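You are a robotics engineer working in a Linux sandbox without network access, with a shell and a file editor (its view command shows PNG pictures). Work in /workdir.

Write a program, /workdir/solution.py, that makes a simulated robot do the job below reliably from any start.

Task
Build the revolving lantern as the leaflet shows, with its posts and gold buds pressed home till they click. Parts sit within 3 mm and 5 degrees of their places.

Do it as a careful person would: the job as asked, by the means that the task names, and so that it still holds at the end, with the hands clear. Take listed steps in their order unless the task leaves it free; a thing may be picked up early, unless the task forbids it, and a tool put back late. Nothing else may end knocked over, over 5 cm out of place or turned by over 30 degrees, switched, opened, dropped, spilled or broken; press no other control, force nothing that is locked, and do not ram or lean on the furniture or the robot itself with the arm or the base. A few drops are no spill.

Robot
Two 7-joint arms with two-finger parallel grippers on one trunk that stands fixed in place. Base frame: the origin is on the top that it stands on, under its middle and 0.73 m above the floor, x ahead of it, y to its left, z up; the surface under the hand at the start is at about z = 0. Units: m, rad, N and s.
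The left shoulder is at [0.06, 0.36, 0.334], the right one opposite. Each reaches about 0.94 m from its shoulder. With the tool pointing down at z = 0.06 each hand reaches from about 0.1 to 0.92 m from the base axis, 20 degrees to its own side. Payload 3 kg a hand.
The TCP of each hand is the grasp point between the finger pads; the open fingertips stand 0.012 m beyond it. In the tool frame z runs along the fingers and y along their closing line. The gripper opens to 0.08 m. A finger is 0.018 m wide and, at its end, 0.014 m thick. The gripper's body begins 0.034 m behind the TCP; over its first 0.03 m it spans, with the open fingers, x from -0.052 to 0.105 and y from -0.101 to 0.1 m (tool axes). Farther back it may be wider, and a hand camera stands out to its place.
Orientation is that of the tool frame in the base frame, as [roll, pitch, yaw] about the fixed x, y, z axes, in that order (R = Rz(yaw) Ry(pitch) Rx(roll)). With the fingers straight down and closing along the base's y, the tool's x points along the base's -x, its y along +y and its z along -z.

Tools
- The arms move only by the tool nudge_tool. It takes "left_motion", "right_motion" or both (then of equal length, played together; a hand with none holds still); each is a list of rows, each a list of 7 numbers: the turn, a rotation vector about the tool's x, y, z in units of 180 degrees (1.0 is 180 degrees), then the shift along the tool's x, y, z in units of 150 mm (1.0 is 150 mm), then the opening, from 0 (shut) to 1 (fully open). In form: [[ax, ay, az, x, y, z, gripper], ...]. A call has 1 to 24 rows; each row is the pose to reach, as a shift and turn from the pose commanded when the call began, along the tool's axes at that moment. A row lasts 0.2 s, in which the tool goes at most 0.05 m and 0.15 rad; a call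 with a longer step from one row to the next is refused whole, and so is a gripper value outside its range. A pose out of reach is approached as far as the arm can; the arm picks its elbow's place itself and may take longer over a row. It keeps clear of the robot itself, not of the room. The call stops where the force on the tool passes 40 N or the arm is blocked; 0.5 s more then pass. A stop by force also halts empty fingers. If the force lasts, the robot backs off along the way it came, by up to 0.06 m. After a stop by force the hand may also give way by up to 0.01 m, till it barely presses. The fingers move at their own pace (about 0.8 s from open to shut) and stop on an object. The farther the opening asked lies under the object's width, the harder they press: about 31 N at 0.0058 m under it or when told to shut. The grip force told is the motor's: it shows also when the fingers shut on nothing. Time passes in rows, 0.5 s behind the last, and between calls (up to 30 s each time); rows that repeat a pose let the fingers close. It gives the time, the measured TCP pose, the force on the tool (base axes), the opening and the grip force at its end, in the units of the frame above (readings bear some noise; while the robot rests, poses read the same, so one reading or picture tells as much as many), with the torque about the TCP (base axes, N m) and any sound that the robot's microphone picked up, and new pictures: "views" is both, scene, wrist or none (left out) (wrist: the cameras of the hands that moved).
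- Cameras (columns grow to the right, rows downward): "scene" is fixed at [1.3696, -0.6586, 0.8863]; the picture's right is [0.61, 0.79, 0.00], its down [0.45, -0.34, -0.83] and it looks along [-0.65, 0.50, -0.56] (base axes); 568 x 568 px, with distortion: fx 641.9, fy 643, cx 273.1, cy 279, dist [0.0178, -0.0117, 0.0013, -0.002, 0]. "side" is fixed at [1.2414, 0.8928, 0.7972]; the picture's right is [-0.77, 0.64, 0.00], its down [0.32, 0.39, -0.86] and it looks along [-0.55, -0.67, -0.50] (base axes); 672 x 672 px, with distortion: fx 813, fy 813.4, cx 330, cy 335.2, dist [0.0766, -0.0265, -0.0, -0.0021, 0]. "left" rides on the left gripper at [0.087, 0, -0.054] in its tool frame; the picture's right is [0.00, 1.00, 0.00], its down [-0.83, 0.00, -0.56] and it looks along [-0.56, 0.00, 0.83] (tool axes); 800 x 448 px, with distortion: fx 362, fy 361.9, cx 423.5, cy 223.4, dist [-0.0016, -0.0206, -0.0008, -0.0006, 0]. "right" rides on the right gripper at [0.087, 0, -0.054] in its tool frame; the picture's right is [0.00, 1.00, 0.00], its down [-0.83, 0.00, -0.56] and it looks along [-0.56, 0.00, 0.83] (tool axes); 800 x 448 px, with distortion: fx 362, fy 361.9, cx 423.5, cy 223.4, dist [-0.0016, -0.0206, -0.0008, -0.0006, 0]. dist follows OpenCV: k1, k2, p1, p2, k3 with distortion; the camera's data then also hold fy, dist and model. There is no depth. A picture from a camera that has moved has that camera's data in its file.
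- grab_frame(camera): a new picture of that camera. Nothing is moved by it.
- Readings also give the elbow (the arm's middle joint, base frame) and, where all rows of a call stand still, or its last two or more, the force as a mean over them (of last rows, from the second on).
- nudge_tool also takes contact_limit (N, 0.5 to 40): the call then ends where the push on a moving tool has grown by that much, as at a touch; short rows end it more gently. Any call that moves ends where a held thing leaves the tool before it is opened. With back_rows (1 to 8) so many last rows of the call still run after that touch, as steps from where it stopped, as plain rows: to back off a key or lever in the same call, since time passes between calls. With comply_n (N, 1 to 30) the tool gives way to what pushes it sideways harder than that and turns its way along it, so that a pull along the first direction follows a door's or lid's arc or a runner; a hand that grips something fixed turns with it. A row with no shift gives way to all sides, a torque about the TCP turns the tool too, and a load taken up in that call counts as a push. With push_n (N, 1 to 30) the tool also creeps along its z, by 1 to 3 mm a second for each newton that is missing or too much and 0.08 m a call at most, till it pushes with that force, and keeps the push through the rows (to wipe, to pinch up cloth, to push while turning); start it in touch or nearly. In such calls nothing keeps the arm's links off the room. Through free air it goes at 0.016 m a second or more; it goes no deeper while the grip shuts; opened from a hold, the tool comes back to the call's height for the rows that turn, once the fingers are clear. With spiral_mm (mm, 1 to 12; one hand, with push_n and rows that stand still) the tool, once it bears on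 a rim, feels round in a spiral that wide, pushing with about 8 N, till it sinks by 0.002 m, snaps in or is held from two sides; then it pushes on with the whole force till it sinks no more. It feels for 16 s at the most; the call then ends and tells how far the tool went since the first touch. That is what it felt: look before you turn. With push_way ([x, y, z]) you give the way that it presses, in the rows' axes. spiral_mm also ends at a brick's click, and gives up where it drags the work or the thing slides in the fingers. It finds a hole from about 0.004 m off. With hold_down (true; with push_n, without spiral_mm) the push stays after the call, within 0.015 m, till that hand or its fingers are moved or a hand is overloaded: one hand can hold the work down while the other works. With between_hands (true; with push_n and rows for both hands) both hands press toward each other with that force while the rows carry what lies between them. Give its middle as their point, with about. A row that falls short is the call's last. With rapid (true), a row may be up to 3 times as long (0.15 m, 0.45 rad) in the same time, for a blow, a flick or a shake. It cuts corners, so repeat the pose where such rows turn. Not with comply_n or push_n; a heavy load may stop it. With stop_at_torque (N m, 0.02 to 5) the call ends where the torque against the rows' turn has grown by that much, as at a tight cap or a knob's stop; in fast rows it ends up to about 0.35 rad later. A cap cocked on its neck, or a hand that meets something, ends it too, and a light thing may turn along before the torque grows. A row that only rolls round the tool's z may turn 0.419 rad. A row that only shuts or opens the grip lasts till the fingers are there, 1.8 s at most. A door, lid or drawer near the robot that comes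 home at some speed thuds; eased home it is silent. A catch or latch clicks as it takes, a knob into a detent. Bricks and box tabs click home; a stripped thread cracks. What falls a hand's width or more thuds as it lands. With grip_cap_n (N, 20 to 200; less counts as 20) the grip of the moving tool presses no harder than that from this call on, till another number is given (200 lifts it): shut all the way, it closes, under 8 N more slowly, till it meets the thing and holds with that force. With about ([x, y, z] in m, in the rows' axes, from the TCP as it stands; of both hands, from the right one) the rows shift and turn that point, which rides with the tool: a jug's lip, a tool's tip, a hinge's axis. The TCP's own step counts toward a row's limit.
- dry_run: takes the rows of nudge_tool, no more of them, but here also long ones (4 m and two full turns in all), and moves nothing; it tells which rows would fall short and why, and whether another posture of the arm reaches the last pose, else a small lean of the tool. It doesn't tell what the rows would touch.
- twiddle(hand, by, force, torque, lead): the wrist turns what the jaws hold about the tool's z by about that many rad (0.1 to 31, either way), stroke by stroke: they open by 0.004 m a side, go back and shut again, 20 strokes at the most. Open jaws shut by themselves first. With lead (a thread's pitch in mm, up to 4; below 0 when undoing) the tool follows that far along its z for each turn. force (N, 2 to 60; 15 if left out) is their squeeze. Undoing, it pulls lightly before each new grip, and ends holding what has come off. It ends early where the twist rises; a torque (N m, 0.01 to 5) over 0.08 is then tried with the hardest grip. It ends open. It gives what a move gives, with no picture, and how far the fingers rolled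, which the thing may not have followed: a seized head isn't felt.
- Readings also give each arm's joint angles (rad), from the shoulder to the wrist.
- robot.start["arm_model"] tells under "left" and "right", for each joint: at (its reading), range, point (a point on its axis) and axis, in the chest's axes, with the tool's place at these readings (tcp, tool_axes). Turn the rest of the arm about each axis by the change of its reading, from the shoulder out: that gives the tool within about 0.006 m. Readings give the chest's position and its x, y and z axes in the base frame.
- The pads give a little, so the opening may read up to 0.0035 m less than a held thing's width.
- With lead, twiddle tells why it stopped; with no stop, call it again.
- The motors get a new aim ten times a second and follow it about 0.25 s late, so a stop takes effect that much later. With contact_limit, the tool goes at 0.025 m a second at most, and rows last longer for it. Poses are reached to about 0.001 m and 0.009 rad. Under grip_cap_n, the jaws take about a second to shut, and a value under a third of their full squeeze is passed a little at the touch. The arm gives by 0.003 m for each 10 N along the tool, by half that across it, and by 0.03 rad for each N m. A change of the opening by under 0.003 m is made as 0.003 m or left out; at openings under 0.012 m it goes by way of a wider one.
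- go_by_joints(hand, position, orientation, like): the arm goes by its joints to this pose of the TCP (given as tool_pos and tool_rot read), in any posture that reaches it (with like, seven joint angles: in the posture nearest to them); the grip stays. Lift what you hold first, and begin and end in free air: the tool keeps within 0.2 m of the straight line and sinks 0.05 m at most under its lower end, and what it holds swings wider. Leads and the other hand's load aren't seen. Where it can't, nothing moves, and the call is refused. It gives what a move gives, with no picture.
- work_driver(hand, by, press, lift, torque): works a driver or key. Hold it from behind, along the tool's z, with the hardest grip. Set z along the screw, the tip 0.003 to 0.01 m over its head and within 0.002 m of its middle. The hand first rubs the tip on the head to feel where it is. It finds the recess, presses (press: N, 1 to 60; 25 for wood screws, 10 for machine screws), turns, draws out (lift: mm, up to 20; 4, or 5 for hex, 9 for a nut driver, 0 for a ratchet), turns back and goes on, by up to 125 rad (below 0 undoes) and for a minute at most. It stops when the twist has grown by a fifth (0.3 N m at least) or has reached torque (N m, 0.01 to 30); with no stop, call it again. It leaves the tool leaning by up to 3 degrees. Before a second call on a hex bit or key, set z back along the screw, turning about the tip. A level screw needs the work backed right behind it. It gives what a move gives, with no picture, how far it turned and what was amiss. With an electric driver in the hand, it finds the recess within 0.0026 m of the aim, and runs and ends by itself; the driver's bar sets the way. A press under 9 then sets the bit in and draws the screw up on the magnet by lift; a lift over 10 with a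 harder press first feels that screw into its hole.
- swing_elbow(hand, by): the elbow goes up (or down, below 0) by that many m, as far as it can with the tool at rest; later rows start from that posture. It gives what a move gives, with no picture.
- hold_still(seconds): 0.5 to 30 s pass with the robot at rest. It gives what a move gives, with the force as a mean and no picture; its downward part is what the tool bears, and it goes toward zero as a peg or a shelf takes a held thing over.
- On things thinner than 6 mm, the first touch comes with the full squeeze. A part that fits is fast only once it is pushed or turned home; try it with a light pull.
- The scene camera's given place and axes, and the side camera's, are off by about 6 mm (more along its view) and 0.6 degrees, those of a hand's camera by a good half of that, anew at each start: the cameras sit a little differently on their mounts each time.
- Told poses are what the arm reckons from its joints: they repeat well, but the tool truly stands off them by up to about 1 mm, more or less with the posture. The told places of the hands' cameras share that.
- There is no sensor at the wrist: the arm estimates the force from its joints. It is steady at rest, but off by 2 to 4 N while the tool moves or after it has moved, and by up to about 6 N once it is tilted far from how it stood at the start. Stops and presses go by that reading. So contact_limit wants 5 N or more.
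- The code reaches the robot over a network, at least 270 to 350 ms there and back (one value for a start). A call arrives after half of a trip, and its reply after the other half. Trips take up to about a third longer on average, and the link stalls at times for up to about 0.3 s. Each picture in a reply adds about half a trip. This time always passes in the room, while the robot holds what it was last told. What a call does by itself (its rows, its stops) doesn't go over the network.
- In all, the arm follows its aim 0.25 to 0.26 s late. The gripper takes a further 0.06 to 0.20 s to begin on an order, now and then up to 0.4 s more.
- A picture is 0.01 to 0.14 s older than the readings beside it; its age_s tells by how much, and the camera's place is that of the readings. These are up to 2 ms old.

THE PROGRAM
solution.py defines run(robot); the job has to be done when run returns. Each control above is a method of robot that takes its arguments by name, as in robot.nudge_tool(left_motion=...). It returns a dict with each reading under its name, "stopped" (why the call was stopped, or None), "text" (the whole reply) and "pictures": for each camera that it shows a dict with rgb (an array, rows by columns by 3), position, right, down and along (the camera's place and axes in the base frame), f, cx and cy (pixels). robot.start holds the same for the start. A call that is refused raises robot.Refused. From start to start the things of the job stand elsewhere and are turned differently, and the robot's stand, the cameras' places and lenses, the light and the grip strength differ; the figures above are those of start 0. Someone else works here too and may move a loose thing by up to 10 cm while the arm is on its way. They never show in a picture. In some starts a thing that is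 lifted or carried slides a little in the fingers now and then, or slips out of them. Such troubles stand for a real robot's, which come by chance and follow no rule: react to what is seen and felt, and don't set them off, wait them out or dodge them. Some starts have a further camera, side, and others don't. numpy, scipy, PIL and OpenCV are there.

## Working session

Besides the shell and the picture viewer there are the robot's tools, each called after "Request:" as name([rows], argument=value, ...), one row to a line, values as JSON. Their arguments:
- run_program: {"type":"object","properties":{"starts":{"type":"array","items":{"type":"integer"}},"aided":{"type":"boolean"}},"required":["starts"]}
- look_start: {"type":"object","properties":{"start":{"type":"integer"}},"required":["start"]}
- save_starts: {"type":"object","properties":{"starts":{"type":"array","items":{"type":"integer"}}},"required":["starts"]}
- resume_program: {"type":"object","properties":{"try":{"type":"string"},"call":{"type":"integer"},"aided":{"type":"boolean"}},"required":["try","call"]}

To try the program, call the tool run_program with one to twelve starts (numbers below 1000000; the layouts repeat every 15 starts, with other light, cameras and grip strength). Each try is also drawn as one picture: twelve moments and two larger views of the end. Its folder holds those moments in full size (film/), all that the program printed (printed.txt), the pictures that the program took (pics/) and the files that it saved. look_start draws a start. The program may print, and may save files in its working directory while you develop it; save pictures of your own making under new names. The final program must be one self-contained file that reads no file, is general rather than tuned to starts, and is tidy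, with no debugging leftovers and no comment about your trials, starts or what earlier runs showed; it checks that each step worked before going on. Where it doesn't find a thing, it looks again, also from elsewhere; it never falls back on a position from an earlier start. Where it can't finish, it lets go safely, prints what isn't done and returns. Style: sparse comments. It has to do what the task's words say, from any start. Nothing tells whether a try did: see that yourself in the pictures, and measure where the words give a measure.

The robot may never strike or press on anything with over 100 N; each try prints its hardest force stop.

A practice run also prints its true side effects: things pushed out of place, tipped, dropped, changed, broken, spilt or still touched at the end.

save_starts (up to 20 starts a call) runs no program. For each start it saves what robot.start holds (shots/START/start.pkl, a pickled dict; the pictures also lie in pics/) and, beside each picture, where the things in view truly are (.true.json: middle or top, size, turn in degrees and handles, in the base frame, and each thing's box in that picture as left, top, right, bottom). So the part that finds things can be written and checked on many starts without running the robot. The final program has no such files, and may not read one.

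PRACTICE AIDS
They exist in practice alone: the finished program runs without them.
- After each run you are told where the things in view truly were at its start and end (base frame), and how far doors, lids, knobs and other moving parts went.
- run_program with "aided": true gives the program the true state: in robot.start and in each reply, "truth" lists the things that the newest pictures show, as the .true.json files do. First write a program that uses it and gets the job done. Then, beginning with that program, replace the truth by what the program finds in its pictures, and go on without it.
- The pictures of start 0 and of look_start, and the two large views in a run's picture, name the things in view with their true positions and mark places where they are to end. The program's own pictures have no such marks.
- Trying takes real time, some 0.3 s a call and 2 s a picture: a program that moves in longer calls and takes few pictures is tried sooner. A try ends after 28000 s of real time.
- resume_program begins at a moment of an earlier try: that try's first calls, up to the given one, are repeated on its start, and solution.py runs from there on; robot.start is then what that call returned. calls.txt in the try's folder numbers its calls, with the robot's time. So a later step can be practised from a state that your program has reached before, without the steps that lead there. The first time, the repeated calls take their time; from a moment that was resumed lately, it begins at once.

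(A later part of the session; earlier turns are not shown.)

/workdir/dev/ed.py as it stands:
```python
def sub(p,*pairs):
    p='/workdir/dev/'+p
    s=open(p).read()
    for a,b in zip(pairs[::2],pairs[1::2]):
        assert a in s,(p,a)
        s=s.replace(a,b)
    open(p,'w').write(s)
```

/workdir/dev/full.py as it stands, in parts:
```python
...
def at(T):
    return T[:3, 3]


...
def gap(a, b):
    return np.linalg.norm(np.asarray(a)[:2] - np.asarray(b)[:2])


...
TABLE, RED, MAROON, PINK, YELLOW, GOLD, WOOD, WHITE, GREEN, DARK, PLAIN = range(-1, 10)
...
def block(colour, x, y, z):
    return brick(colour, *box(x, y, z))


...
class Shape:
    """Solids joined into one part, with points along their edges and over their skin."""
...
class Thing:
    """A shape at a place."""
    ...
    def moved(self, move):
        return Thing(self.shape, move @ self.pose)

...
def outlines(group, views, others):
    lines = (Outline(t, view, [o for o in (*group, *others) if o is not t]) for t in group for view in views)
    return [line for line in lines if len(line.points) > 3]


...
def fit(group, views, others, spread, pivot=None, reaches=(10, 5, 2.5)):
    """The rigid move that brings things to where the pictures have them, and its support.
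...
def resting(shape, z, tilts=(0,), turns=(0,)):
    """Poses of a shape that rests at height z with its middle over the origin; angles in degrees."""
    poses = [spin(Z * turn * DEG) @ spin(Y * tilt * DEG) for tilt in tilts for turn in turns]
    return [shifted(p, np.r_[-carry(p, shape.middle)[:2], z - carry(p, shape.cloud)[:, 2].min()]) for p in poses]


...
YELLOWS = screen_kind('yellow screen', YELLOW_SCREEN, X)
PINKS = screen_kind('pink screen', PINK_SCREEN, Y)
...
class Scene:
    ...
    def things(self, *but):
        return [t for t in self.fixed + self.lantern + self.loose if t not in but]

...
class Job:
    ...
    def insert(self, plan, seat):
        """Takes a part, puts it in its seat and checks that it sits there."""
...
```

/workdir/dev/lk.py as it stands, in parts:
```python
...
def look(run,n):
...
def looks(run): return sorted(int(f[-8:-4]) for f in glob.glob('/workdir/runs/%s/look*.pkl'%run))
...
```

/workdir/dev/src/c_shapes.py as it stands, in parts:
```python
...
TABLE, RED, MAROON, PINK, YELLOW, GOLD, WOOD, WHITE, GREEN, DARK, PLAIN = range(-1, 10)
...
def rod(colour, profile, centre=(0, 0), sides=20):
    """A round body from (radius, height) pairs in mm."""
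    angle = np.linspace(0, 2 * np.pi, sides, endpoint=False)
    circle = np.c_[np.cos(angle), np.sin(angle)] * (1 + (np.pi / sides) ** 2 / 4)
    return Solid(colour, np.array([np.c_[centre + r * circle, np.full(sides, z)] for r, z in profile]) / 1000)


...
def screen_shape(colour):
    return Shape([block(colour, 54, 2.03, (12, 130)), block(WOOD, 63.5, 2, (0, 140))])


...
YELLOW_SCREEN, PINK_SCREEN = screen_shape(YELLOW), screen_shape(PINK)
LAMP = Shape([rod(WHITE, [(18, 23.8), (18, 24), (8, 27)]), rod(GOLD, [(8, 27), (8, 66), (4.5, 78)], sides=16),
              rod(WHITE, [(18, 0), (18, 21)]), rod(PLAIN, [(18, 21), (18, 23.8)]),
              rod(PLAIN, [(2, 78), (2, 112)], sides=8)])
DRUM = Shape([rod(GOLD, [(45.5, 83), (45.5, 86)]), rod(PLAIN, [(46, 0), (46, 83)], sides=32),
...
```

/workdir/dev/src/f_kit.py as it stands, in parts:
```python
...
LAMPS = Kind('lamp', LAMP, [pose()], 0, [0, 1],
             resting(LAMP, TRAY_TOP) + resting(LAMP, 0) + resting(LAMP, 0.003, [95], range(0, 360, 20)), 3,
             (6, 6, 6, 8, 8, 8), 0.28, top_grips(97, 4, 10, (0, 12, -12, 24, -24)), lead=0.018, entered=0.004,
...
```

View /tmp/o.png

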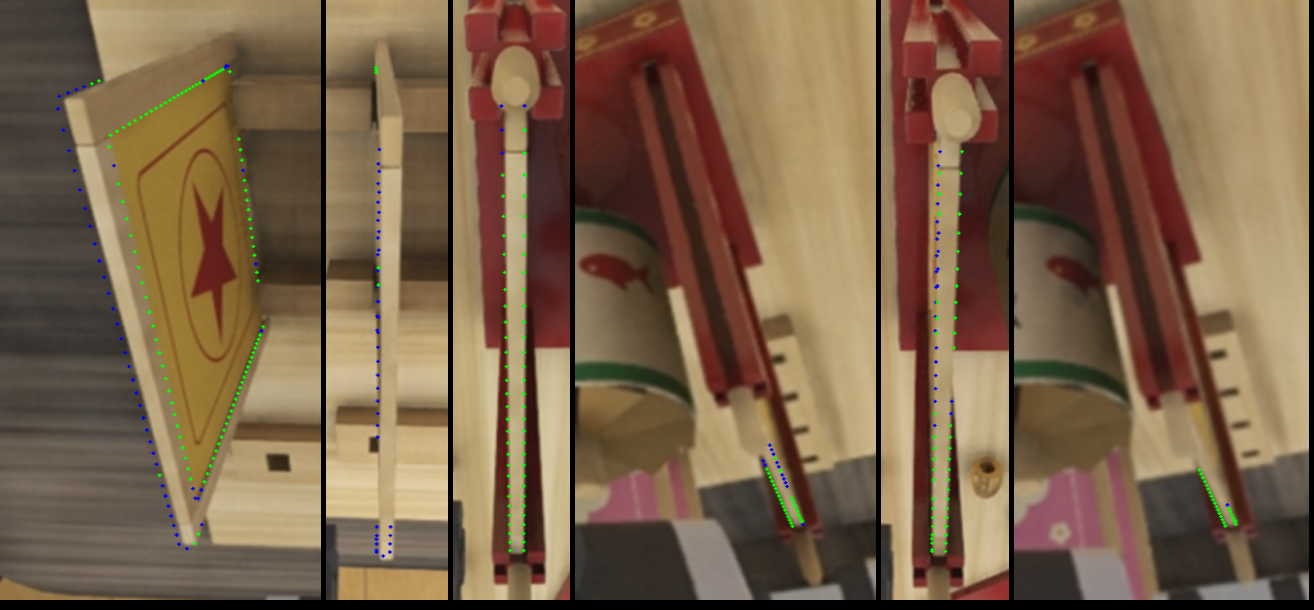

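```bash
cd /workdir && cat > /tmp/a.py <<'E'
import sys; sys.path.insert(0,'/workdir/dev')
from lk import *
np.set_printoptions(precision=1)
def shape(colour,w,lo,hi,t):
    return Shape([block(colour, w, t, (lo,hi))]+[block(WOOD,63.5,2,z) for z in ((0,lo),(hi,140))]+[block(WOOD,sorted((s*w,s*63.5)),2,(0,140)) for s in (-1,1)])
D=[]
for run in ('016_start7','016_start10','016_start11'):
    for n in looks(run):
        sc,V,held,tr=look(run,n)
        if held: p=held
        elif sc.loose and V and at(V[0].tool)[2]<.26: p=min(sc.loose,key=lambda p:gap(p.middle,at(V[0].tool)))
        else: continue
        if p.kind not in (YELLOWS,PINKS) or (held and len(V)<2): continue
        t=min((t for t in tr if 'screen' in t['name']),key=lambda t:gap(t['centre'],p.middle))
        if sum(l.length.sum() for l in outlines([p],V,sc.things(p)))>400: D.append((p,V,sc.things(p),np.array(t['centre']),len(V)))
D=D[::2]; print(len(D))
def ev(*a):
    S=[];E=[]
    for p,V,o,c,k in D:
        t=Thing(shape(YELLOW if p.kind is YELLOWS else PINK,*a) if a else p.shape,p.pose)
        m,s=fit([t],V,o,(2,2,2,1,1,1),reaches=(5,2.5)); S.append(s); E.append((t.moved(m).middle-c)*1e3)
    E=np.array(E); print(a,'%.3f'%np.mean(S),E.mean(0),E.std(0))
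ev()
for a in ((54.5,9,131,.5),(54.5,9,131,1),(54.5,9,131,1.5),(54.5,10,130,1),(55.5,8,132,.5),(53.5,10,130,.5),(54.5,9,131,.2)): ev(*a)
E
python /tmp/a.py | cut -c1-200
```

```text
Traceback (most recent call last):
  File "/tmp/a.py", line 15, in <module>
    if sum(l.length.sum() for l in outlines([p],V,sc.things(p)))>400: D.append((p,V,sc.things(p),np.array(t['centre']),len(V)))
       ~~~^^^^^^^^^^^^^^^^^^^^^^^^^^^^^^^^^^^^^^^^^^^^^^^^^^^^^^
  File "/tmp/a.py", line 15, in <genexpr>
    if sum(l.length.sum() for l in outlines([p],V,sc.things(p)))>400: D.append((p,V,sc.things(p),np.array(t['centre']),len(V)))
           ^^^^^^^^
AttributeError: 'Outline' object has no attribute 'length'
```

```bash
cd /workdir && sed -i 's/if sum(l.length.sum() for l in outlines(\[p\],V,sc.things(p)))>400/if sum(len(l.points) for l in outlines([p],V,sc.things(p)))>110/' /tmp/a.py && python /tmp/a.py | cut -c1-200
```

```text
22
() 0.783 [-0.2  0.4  0.1] [0.4 0.6 0.9]
(54.5, 9, 131, 0.5) 0.832 [-0.3  0.  -0. ] [0.5 0.4 0.5]
(54.5, 9, 131, 1) 0.826 [-0.3  0.1 -0. ] [0.5 0.5 0.5]
(54.5, 9, 131, 1.5) 0.827 [-0.3  0.2  0.1] [0.6 0.7 0.5]
(54.5, 10, 130, 1) 0.816 [-0.2  0.2 -0. ] [0.5 0.5 0.6]
(55.5, 8, 132, 0.5) 0.814 [-0.6  0.1 -0.2] [0.7 0.6 1. ]
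(53.5, 10, 130, 0.5) 0.799 [ 0.1 -0.   0.2] [0.7 0.5 1. ]
(54.5, 9, 131, 0.2) 0.831 [-0.3 -0.  -0. ] [0.5 0.3 0.5]
```

```bash
cd /workdir/dev && python - <<'E'
from ed import sub
sub('src/c_shapes.py','''    return Shape([block(colour, 54, 2.03, (12, 130)), block(WOOD, 63.5, 2, (0, 140))])''',
'''    return Shape([block(colour, 54.5, 0.4, (9, 131))] + [block(WOOD, 54.5, 2, z) for z in ((0, 9), (131, 140))]
                 + [block(WOOD, x, 2, (0, 140)) for x in ((-63.5, -54.5), (54.5, 63.5))])''',
'''LAMP = Shape([rod(WHITE, [(18, 23.8), (18, 24), (8, 27)]), rod(GOLD, [(8, 27), (8, 66), (4.5, 78)], sides=16),
              rod(WHITE, [(18, 0), (18, 21)]), rod(PLAIN, [(18, 21), (18, 23.8)]),
''','''LAMP = Shape([rod(WHITE, [(18, 0), (18, 24), (8, 27)]), rod(GOLD, [(8, 27), (8, 66), (4.5, 78)], sides=16),
''')
sub('src/f_kit.py','resting(LAMP, 0.003, [95], range(0, 360, 20)), 3','resting(LAMP, 0.001, [90, 100.3], range(0, 360, 20)), 3')
E
cat t14.py; (python t14.py 0 1 2 3 4 5 6 7 > /tmp/a.txt & python t14.py 8 9 10 11 12 13 14 > /tmp/b.txt; wait); cat /tmp/a.txt /tmp/b.txt | cut -c1-220
```

```text
from off import *
E={}; out={}; err=[]
for n in map(int,sys.argv[1:]):
    st,cams,V,by=survey(n); T=true_things(n,by); t0=time.time(); sc=Scene()
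    B=sc.find_base([v for v in V if v.tag=='survey']); P=[]; s='%d'%n
    for side,c in cams.items():
        vs=[v for v in V if v.side==side]
        ring=carry(B,[[x,y,-.028] for x in np.linspace(-.12,.12,25) for y in np.linspace(-.12,.12,25) if max(abs(x),abs(y))>.105])
        c.tray=c.tray*np.median(np.concatenate([v.sample(v.project(ring)[None])[0,v.shows(ring)] for v in vs]),0)
        p,sup=calibrate(c,vs,B,()); P.append(p); err.append(np.r_[(at(p)-[.475,by,.04])*1e3,wrap(yaw_of(p),np.pi/2)/DEG,sup])
    out[n]={k:(c.mount,c.tray) for k,c in cams.items()}
    sc.find_furniture(V,P[0]); s+=' '.join(str(np.round((at(t.pose)-[0,by,0])*1e3)) for t in sc.fixed[1:])
    for k in (FRAMES,DRUMS,POSTS,YELLOWS,PINKS,LAMPS,BUDS):
        f=sc.find(k,V,len(k.seats),sc.bounds()); sc.loose+=f
        if k.rack: sc.fixed+=[Thing(k.rack,upright(at(p.pose),yaw_of(p.pose))) for p in f]
        s+=' |'+('MISSING' if len(f)<len(k.seats) else '')
        for u in f:
            t=min((t for t in T if t.shape is k.shape),key=lambda t:gap(u.middle,t.middle)); s+=' %.1f'%(np.linalg.norm(u.middle-t.middle)*1e3); E.setdefault(k.name,[]).append(np.r_[(u.middle-t.middle)*1e3,rotvec(u.pose)/DEG])
    print(s,'t',round(time.time()-t0,1))
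    pickle.dump((out[n],[(STEPS.index(p.kind),p.pose) for p in sc.loose],[([TRAY,LEAFLET,COUNTER,POST_RACK,SCREEN_RACK].index(t.shape),t.pose) for t in sc.fixed],sc.base,sc.table),open('/tmp/scene%d.pkl'%n,'wb'))
print(np.mean(err,0),np.std(err,0))
for k in ('post','pink screen'): print(k,np.mean(E[k],0),np.std(E[k],0))
0[276.  73.   5.] [ 476. -606.   12.] | 0.7 | 0.5 | 1.3 1.2 1.1 1.2 | 0.6 0.4 | 0.3 0.7 | 0.8 | 0.6 0.6 0.5 0.6 t 18.3
1[277. -45.   4.] [ 475. -606.   12.] | 0.1 | 0.6 | 2.0 1.3 0.9 1.2 | 0.5 0.4 | 0.5 0.4 | 0.4 | 0.4 0.2 0.5 0.2 t 18.7
2[270.  66.   4.] [ 475. -607.   12.] | 0.7 | 0.6 | 1.8 0.8 1.4 1.1 | 0.4 0.5 | 0.3 0.6 | 0.4 | 0.7 0.8 0.4 0.6 t 18.8
3[285.   8.   4.] [ 475. -605.   11.] | 0.6 | 0.7 | 1.3 1.9 1.4 1.8 | 0.7 1.4 | 0.7 0.9 | 0.2 | 0.7 0.3 0.6 0.8 t 17.3
4[272.  22.   4.] [ 475. -607.   11.] | 0.8 | 1.1 | 1.3 1.1 1.0 0.9 | 1.0 1.0 | 1.0 1.0 | 0.8 | 1.1 0.2 1.2 0.9 t 18.5
5[274. -22.   5.] [ 475. -605.   12.] | 0.3 | 0.5 | 1.5 0.9 1.0 1.5 | 0.2 1.5 | 0.2 0.2 | 0.7 | 0.5 0.5 0.3 2.0 t 18.5
6[271. -94.   4.] [ 475. -606.   12.] | 0.2 | 0.5 | 2.2 1.5 1.8 1.1 | 0.7 0.5 | 0.7 0.7 | 0.7 | 0.4 0.1 0.6 0.4 t 18.7
7[262.  45.   4.] [ 475. -606.   12.] | 0.2 | 0.5 | 1.7 1.5 0.9 1.1 | 0.5 0.3 | 0.3 0.3 | 0.7 | 0.4 0.9 0.7 0.7 t 20.7
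[-0.01  0.11 -0.41  0.    0.87] [0.3  0.38 0.33 0.08 0.04]
post [-0.13  0.42  1.08  0.26  0.12  1.26] [0.26 0.54 0.42 0.13 0.12 1.17]
pink screen [ 0.13 -0.13 -0.3  -2.16  0.04  0.02] [0.21 0.34 0.27 0.15 0.08 0.11]
8[277. 109.   5.] [ 475. -607.   12.] | 0.7 | 1.9 | 1.5 1.8 1.5 1.4 | 0.7 0.7 | 0.7 0.8 | 0.9 | 0.8 1.0 1.0 1.6 t 18.0
9[286. -72.   4.] [ 475. -606.   12.] | 0.5 | 0.5 | 0.9 0.7 0.5 0.8 | 0.4 0.5 | 0.6 1.0 | 1.0 | 0.4 0.3 0.6 0.4 t 20.6
10[257.  -8.   5.] [ 475. -606.   11.] | 0.9 | 0.5 | 1.0 0.9 0.9 0.8 | 0.6 1.9 | 0.6 0.5 | 0.6 | 1.1 0.5 0.6 0.9 t 18.3
11[279. -14.   5.] [ 475. -606.   11.] | 0.1 | 0.8 | 1.7 1.0 0.8 1.3 | 0.3 0.3 | 0.3 0.4 | 0.4 | 0.2 1.1 1.0 0.7 t 18.1
12[270. -15.   3.] [ 475. -605.   12.] | 0.1 | 0.5 | 2.1 1.0 1.0 1.3 | 1.5 0.8 | 1.3 0.7 | 1.5 | 0.5 0.7 0.6 0.8 t 18.4
13[264. -28.   4.] [ 475. -606.   12.] | 0.8 | 1.0 | 1.8 1.2 0.9 1.4 | 0.7 0.8 | 0.8 0.7 | 1.5 | 1.4 1.5 0.8 2.2 t 19.0
14[288.  23.   4.] [ 475. -607.   11.] | 0.1 | 0.6 | 1.8 1.0 1.5 1.1 | 0.8 0.7 | 0.8 0.5 | 0.4 | 0.5 0.6 0.7 0.6 t 19.4
[-0.11 -0.09 -0.57  0.01  0.87] [0.35 0.42 0.33 0.08 0.02]
post [-0.16  0.3   0.99  0.23  0.12  1.  ] [0.4  0.41 0.4  0.14 0.13 1.25]
pink screen [ 0.03 -0.31 -0.3  -2.22  0.08  0.01] [0.37 0.28 0.38 0.12 0.11 0.09]
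```

```bash
cd /workdir && wc -l dev/src/*.py && cat dev/build.sh
```

```text
  107 dev/src/a_core.py
  111 dev/src/b_kin.py
  129 dev/src/c_shapes.py
  230 dev/src/d_sight.py
  105 dev/src/e_search.py
  123 dev/src/f_kit.py
  250 dev/src/g_scene.py
  138 dev/src/h_arm.py
  391 dev/src/i_job.py
 1584 total
#!/bin/sh
cd /workdir && cat dev/src/*.py > dev/full.py && cat dev/full.py "$@" > solution.py
```

```bash
cd /workdir && cat dev/src/a_core.py dev/src/b_kin.py dev/src/c_shapes.py
```

```text
"""Builds the revolving lantern: posts, lamp, drum, screens, top frame, buds."""
import itertools
import re
from dataclasses import dataclass
from functools import lru_cache

import cv2
import numpy as np
from numpy.linalg import inv
from scipy import ndimage
from scipy.spatial import cKDTree
from scipy.spatial.transform import Rotation

X, Y, Z = np.eye(3)
DEG = np.pi / 180
CORNERS = np.array([[-1, 1], [1, 1], [1, -1], [-1, -1]])


class Trouble(Exception):
    """A step did not work."""


# ---------------------------------------------------------------- geometry

def unit(v):
    v = np.asarray(v, float)
    return v / np.maximum(np.linalg.norm(v, axis=-1, keepdims=True), 1e-12)


def rot(v):
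    return cv2.Rodrigues(np.asarray(v, float))[0]


def rotvec(R):
    return Rotation.from_matrix(R[:3, :3]).as_rotvec()


def pose(p=(0, 0, 0), R=None):
    T = np.eye(4)
    T[:3, 3] = p
    if R is not None:
        T[:3, :3] = R[:3, :3]
    return T


def spin(v):
    return pose(R=rot(v))


def upright(p, yaw=0.0):
    return pose(p, rot(Z * yaw))


def pointing(p, axis):
    """A pose at p whose z lies along axis and whose y is level."""
    axis = unit(axis)
    return pose(p, rot(Z * np.arctan2(axis[1], axis[0])) @ rot(Y * np.arccos(np.clip(axis[2], -1, 1))))


def carry(T, points):
    return np.asarray(points, float) @ T[:3, :3].T + T[:3, 3]


def shifted(T, d):
    return pose(T[:3, 3] + d, T)


def at(T):
    return T[:3, 3]


def yaw_of(T):
    return np.arctan2(T[1, 0], T[0, 0])


def tilt_of(T):
    return np.arccos(np.clip(T[2, 2], -1, 1))


def gap(a, b):
    return np.linalg.norm(np.asarray(a)[:2] - np.asarray(b)[:2])


def wrap(angle, period=2 * np.pi):
    return (angle + period / 2) % period - period / 2


def angle_between(A, B):
    return np.linalg.norm(rotvec(inv(A) @ B))


def twist_between(A, B):
    """The turn about its own z that brings A nearest to B."""
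    R = inv(A) @ B
    return np.arctan2(R[1, 0] - R[0, 1], R[0, 0] + R[1, 1])


def roll_pitch_yaw(T):
    """Angles about the fixed axes; also right at a pitch of 90 degrees."""
    yaw = yaw_of(T)
    R = rot(-Z * yaw) @ T[:3, :3]
    return [np.arctan2(-R[1, 2], R[1, 1]), np.arctan2(-R[2, 0], R[0, 0]), yaw]


def hand_pose(p, yaw=0.0, pitch=0.0, roll=0.0):
    """Fingers down; at yaw 0 the camera is on the robot's side, and pitch raises it."""
    return pose(p, rot(Z * yaw) @ rot(Y * pitch) @ rot(X * roll) @ np.diag([-1.0, 1, -1]))


# ---------------------------------------------------------------- arm model

def box(x, y, z):
    """Centre and half sizes from three ranges in mm; a single number means plus and minus."""
    spans = np.array([(-r, r) if np.isscalar(r) else r for r in (x, y, z)]) / 1000
    return np.array([spans.mean(1), (spans[:, 1] - spans[:, 0]) / 2])


def box_corners(boxes, signs=np.array(list(itertools.product((-1, 1), repeat=3)))):
    return (boxes[:, None, 0] + boxes[:, None, 1] * signs).reshape(-1, 3)


def box_distance(boxes, points):
    if not len(points):
        return np.inf
    d = np.abs(points[:, None] - boxes[:, 0]) - boxes[:, 1]
    return (np.linalg.norm(np.maximum(d, 0), axis=2) + np.minimum(d.max(2), 0)).min()


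HAND_BOXES = np.array([
    box(21, 102, (-64, -34)), box(32, 102, (-126, -64)),
    box((-52, -20), 22, (-86, -36)), box((70, 106), 18, (-80, -36)), box((30, 85), 10, (-110, -65)),
    box(46, 46, (-165, -100)), box(42, 92, (-160, -110))])


@lru_cache
def finger_boxes(opening):
    w = opening * 500
    return np.array([box(half, sorted((s * w, s * (w + thick))), z) for s in (-1, 1)
                     for half, thick, z in ((9, 14, (0, 12)), (9, 18, (-12, 0)), (11, 26, (-34, -12)))])


class Kinematics:
    """Forward and inverse kinematics of one arm, for many postures at once."""
    LOW_MARGIN = np.array([0.16, 0.16, 0.16, 0.5, 0.16, 0.16, 0.16])
    HIGH_MARGIN = np.array([0.16, 0.16, 0.16, 0.06, 0.16, 0.16, 0.16])

    def __init__(self, model, chest):
        self.ref = np.array(model['at'])
        self.low, self.high = np.array(model['range']).T
        self.points = carry(chest, model['point'])
        self.axes = unit(model['axis']) @ chest[:3, :3].T
        self.tool = chest @ pose(model['tcp'], Rotation.from_matrix(np.array(model['tool_axes']).T).as_matrix())
        self.cross = np.array([np.cross(np.eye(3), a) for a in self.axes])

    def forward(self, q):
        """Tool poses, joint points and joint axes."""
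        q = np.atleast_2d(q) - self.ref
        T = np.tile(np.eye(4), (len(q), 1, 1))
        points, axes = [], []
        for p, a, K, angle in zip(self.points, self.axes, self.cross, q.T[:, :, None, None]):
            points.append(T[:, :3, :3] @ p + T[:, :3, 3])
            axes.append(T[:, :3, :3] @ a)
            R = np.eye(3) + np.sin(angle) * K + (1 - np.cos(angle)) * (K @ K)
            T[:, :3, 3] = points[-1] - T[:, :3, :3] @ R @ p
            T[:, :3, :3] = T[:, :3, :3] @ R
        return T @ self.tool, np.stack(points, 1), np.stack(axes, 1)

    def strain(self, q):
        """Cost of a posture and its gradient: elbow up, wrist straight, away from the limits."""
        weight = np.array([0.0, 0.0, 0.5, 0.0, 0.05, 0.0, 0.02])
        off = q - (self.low + self.high) / 2
        over = np.sign(off) * np.maximum(np.abs(off) - (self.high - self.low) / 2 + 0.6, 0)
        return (weight * off ** 2 + 4 * over ** 2).sum(-1), 2 * weight * off + 8 * over

    def inverse(self, targets, seeds, relax=True, rounds=40):
        """Postures for the targets, and whether each one got there well inside the limits."""
        q = np.array(seeds, float)
        for k in range(rounds + 1):
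            T, points, axes = self.forward(q)
            turn = Rotation.from_matrix(targets[:, :3, :3] @ T[:, :3, :3].transpose(0, 2, 1)).as_rotvec()
            error = np.c_[targets[:, :3, 3] - T[:, :3, 3], 0.3 * turn]
            if k == rounds:
                break
            J = np.concatenate([np.cross(axes, T[:, None, :3, 3] - points), 0.3 * axes], 2)
            solve = J @ np.linalg.inv(J.transpose(0, 2, 1) @ J + 2e-4 * np.eye(6))
            drift = -0.25 * self.strain(q)[1] * (relax and k < rounds - 6)
            step = drift + np.einsum('nij,nj->ni', solve, error - np.einsum('nij,ni->nj', J, drift))
            step /= np.maximum(np.abs(step).max(1, keepdims=True) / 0.4, 1)
            q = np.clip(q + step, self.low + 0.05, self.high - 0.05)
        inside = ((q > self.low + self.LOW_MARGIN) & (q < self.high - self.HIGH_MARGIN)).all(1)
        return q, inside & (np.linalg.norm(error, axis=1) < 5e-4)

    def postures(self, targets, near):
        """Postures that reach the poses, as (cost, number of the pose, joints), the best first."""
        wrists = [(0.0, -2.4), (0.0, -0.8), (0.0, 0.8), (1.4, -2.0), (-1.4, -2.0), (1.4, 0.4), (-1.4, 0.4)]
        number = np.repeat(np.arange(len(targets)), len(wrists) + 1)
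        reach = np.array(targets)[number, :3, 3] - self.points[0]
        swing = np.arctan2(reach[:, 1], reach[:, 0]) * np.sign(self.axes[0, 2])
        seeds = np.tile([near] + [[0.0, 0.2, 0.0, 2.1, roll, 1.0, twist] for roll, twist in wrists], (len(targets), 1))
        seeds[:, 0] = swing
        q, good = self.inverse(np.array(targets)[number], seeds)
        good &= (np.abs(q[:, 2]) < 1.3) & (np.abs(q[:, 0] - swing) < 1.4)
        cost = self.strain(q)[0] + 0.02 * ((q - near) ** 2).sum(1) + 2 * (reach[:, :2] ** 2).sum(1)
        found = []
        for k in np.flatnonzero(good)[np.argsort(cost[good])]:
            if all(n != number[k] or np.abs(q[k] - other).max() > 0.3 for _, n, other in found):
                found.append((cost[k], number[k], q[k]))
        return found

    def balls(self, q):
        """Balls round the wrist, forearm and upper arm: centres (n, k, 3) and radii (k)."""
        T, points, axes = self.forward(q)
        shoulder, elbow, wrist, along = points[:, 0], points[:, 3], points[:, 5], T[:, :3, 2]
        centres = [T[:, :3, 3] - d * along for d in (0.175, 0.215)]
        centres += [wrist + s * axes[:, 5] for s in (-0.075, 0.0, 0.075)]
        centres += [wrist + s * (elbow - wrist) for s in (0.2, 0.4, 0.6, 0.8, 1.0)]
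        centres += [shoulder + s * (points[:, 2] - shoulder) for s in (0.4, 0.6, 0.8, 1.0)]
        return np.stack(centres, 1), np.array([52, 55, 62, 60, 62, 80, 78, 75, 75, 90, 105, 105, 105, 105]) / 1000


# ---------------------------------------------------------------- shapes

TABLE, RED, MAROON, PINK, YELLOW, GOLD, WOOD, WHITE, GREEN, DARK, PLAIN = range(-1, 10)


class Solid:
    """A convex body of one colour, made of stacked polygons."""

    def __init__(self, colour, rings):
        self.colour, self.rings = colour, rings
        ahead = np.roll(rings, -1, 1)
        sides = unit(np.cross(ahead[:-1] - rings[:-1], rings[1:] - rings[:-1]))
        cap = np.broadcast_to(Z, rings[:1].shape)
        faces = np.r_[-cap, sides, cap]
        self.normals = np.r_[[-Z, Z], sides.reshape(-1, 3)]
        self.offsets = (self.normals * np.r_[rings[[0, -1], 0], rings[:-1].reshape(-1, 3)]).sum(1)
        # Each edge: its two ends and the normals of its two faces.
        self.edges = np.r_[np.stack([rings, ahead, faces[:-1], faces[1:]], 2),
                           np.stack([rings[:-1], rings[1:], np.roll(sides, 1, 1), sides], 2)].reshape(-1, 4, 3)


def brick(colour, centre, half):
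    return Solid(colour, np.array([[centre + half * (i, j, k) for i, j in CORNERS[::-1]] for k in (-1, 1)]))


def block(colour, x, y, z):
    return brick(colour, *box(x, y, z))


def rod(colour, profile, centre=(0, 0), sides=20):
    """A round body from (radius, height) pairs in mm."""
    angle = np.linspace(0, 2 * np.pi, sides, endpoint=False)
    circle = np.c_[np.cos(angle), np.sin(angle)] * (1 + (np.pi / sides) ** 2 / 4)
    return Solid(colour, np.array([np.c_[centre + r * circle, np.full(sides, z)] for r, z in profile]) / 1000)


class Shape:
    """Solids joined into one part, with points along their edges and over their skin."""

    def __init__(self, solids, spacing=0.004, skin=0.008):
        self.solids = solids
        self.colours = np.array([s.colour for s in solids])
        self.normals = np.concatenate([s.normals for s in solids])
        self.offsets = np.concatenate([s.offsets for s in solids])
        self.first = np.cumsum([0] + [len(s.offsets) for s in solids[:-1]])
        spans = np.array([(s.rings.min((0, 1)), s.rings.max((0, 1))) for s in solids])
        self.boxes = np.stack([spans.mean(1), (spans[:, 1] - spans[:, 0]) / 2], 1)
        low, high = spans[:, 0].min(0), spans[:, 1].max(0)
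        self.middle, self.radius = (low + high) / 2, np.linalg.norm(high - low) / 2

        edges = np.concatenate([s.edges for s in solids])
        owner = np.repeat(np.arange(len(solids)), [len(s.edges) for s in solids])
        run = edges[:, 1] - edges[:, 0]
        count = np.ceil(np.linalg.norm(run, axis=1) / spacing).astype(int)
        index = np.repeat(np.arange(len(edges)), count)
        share = np.concatenate([(np.arange(n) + 0.5) / n for n in count])
        self.points = edges[index, 0] + share[:, None] * run[index]
        self.runs, self.faces, self.owner = (run / count[:, None])[index], edges[index, 2:], owner[index]

        grid = np.stack(np.meshgrid(*[np.linspace(a, b, int((b - a) / skin) + 2) for a, b in zip(low, high)]), -1)
        grid = grid.reshape(-1, 3)
        depth = np.maximum.reduceat(grid @ self.normals.T - self.offsets, self.first, 1).min(1)
        cloud = np.r_[edges[:, 0], self.points, grid[(depth < 1e-4) & (depth > -skin)]]
        self.cloud = cloud[np.unique(np.round(cloud / spacing), axis=0, return_index=True)[1]]

    def cast(self, origin, rays):
        """Distance along each ray to the first solid that it meets, and that solid's number."""
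        slope = rays @ self.normals.T
        reach = (self.offsets - self.normals @ origin) / np.where(slope == 0, 1e-12, slope)
        enter = np.maximum.reduceat(np.where(slope < 0, reach, -np.inf), self.first, 1)
        leave = np.minimum.reduceat(np.where(slope >= 0, reach, np.inf), self.first, 1)
        enter[(enter > leave) | (enter < 0)] = np.inf
        return enter.min(1), enter.argmin(1)


class Thing:
    """A shape at a place."""

    def __init__(self, shape, place):
        self.shape, self.pose = shape, place

    def moved(self, move):
        return Thing(self.shape, move @ self.pose)

    @property
    def middle(self):
        return carry(self.pose, self.shape.middle)

    @property
    def cloud(self):
        return carry(self.pose, self.shape.cloud)

    @property
    def bottom(self):
        return self.cloud[:, 2].min()


def screen_shape(colour):
    return Shape([block(colour, 54.5, 0.4, (9, 131))] + [block(WOOD, 54.5, 2, z) for z in ((0, 9), (131, 140))]
                 + [block(WOOD, x, 2, (0, 140)) for x in ((-63.5, -54.5), (54.5, 63.5))])


# The kit, in mm. Each part's origin is the middle of its underside; the base's and the tray's, of their top.
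TRAY_TOP, BASE_TOP, PITCH = 0.012, 0.040, 0.068
BASE = Shape([block(RED, 85, 85, (-0.2, 0)), block(PLAIN, 85, 85, (-20, -0.2)), rod(PLAIN, [(22, 0), (22, 8)])]
             + [block(DARK, (x - 5.4, x + 5.4), (y - 5.4, y + 5.4), (-1, 0.03)) for x, y in CORNERS * 68],
             spacing=0.003)
POST = Shape([block(MAROON, sorted((2.75 * x, 8 * x)), sorted((2.75 * y, 8 * y)), (14, 154)) for x, y in CORNERS]
             + [block(WOOD, 5, 5, (0, 14)), block(MAROON, 4, 4, (14, 154)),
                rod(WOOD, [(3.5, 154), (3.5, 171), (2, 176)], sides=12)])
YELLOW_SCREEN, PINK_SCREEN = screen_shape(YELLOW), screen_shape(PINK)
LAMP = Shape([rod(WHITE, [(18, 0), (18, 24), (8, 27)]), rod(GOLD, [(8, 27), (8, 66), (4.5, 78)], sides=16),
              rod(PLAIN, [(2, 78), (2, 112)], sides=8)])
DRUM = Shape([rod(GOLD, [(45.5, 83), (45.5, 86)]), rod(PLAIN, [(46, 0), (46, 83)], sides=32),
              rod(GREEN, [(46.05, 2), (46.05, 8.5)], sides=32), rod(GREEN, [(46.05, 74), (46.05, 81)], sides=32),
              rod(PLAIN, [(8, 86), (8, 105)], sides=12)], spacing=0.006)
FRAME_BARS = [(82, span) for span in ((-82, -54), 7, (54, 82))]
FRAME = Shape([block(colour, *spans, z) for colour, z in ((RED, (7.8, 8)), (PLAIN, (0, 7.8)))
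               for bar in FRAME_BARS for spans in (bar, bar[::-1])]
              + [rod(PLAIN, [(4.4, 7), (4.4, 8.03)], c, sides=12) for c in CORNERS * 68]
              + [rod(GOLD, [(10.5, 8), (10.5, 32), (9, 34)])])
BUD = Shape([rod(GOLD, [(9.5, 0), (11, 1.5), (11, 14), (8, 22), (0.7, 30)], sides=16)], spacing=0.002, skin=0.005)
TRAY = Shape([block(WOOD, 160, 430, (-12, 0)), block(WOOD, (-160, -152), 430, (0, 8))], spacing=0.006, skin=1)
LEAFLET = Shape([block(WHITE, (-1, 0), 210, (0, 30)), block(WHITE, (-1, 0), 210, (30, 297))], spacing=0.008, skin=0.012)
COUNTER = Shape([block(PLAIN, 300, (0, 50), (0, 85)), block(PLAIN, 300, (50, 150), (0, 170))], spacing=0.015, skin=0.015)
POST_RACK = Shape([block(WOOD, 15, 28, (-2, 14))])
SCREEN_RACK = Shape([block(WOOD, span, 28, (-4, 20)) for span in ((-50, -32), (32, 50))])
```

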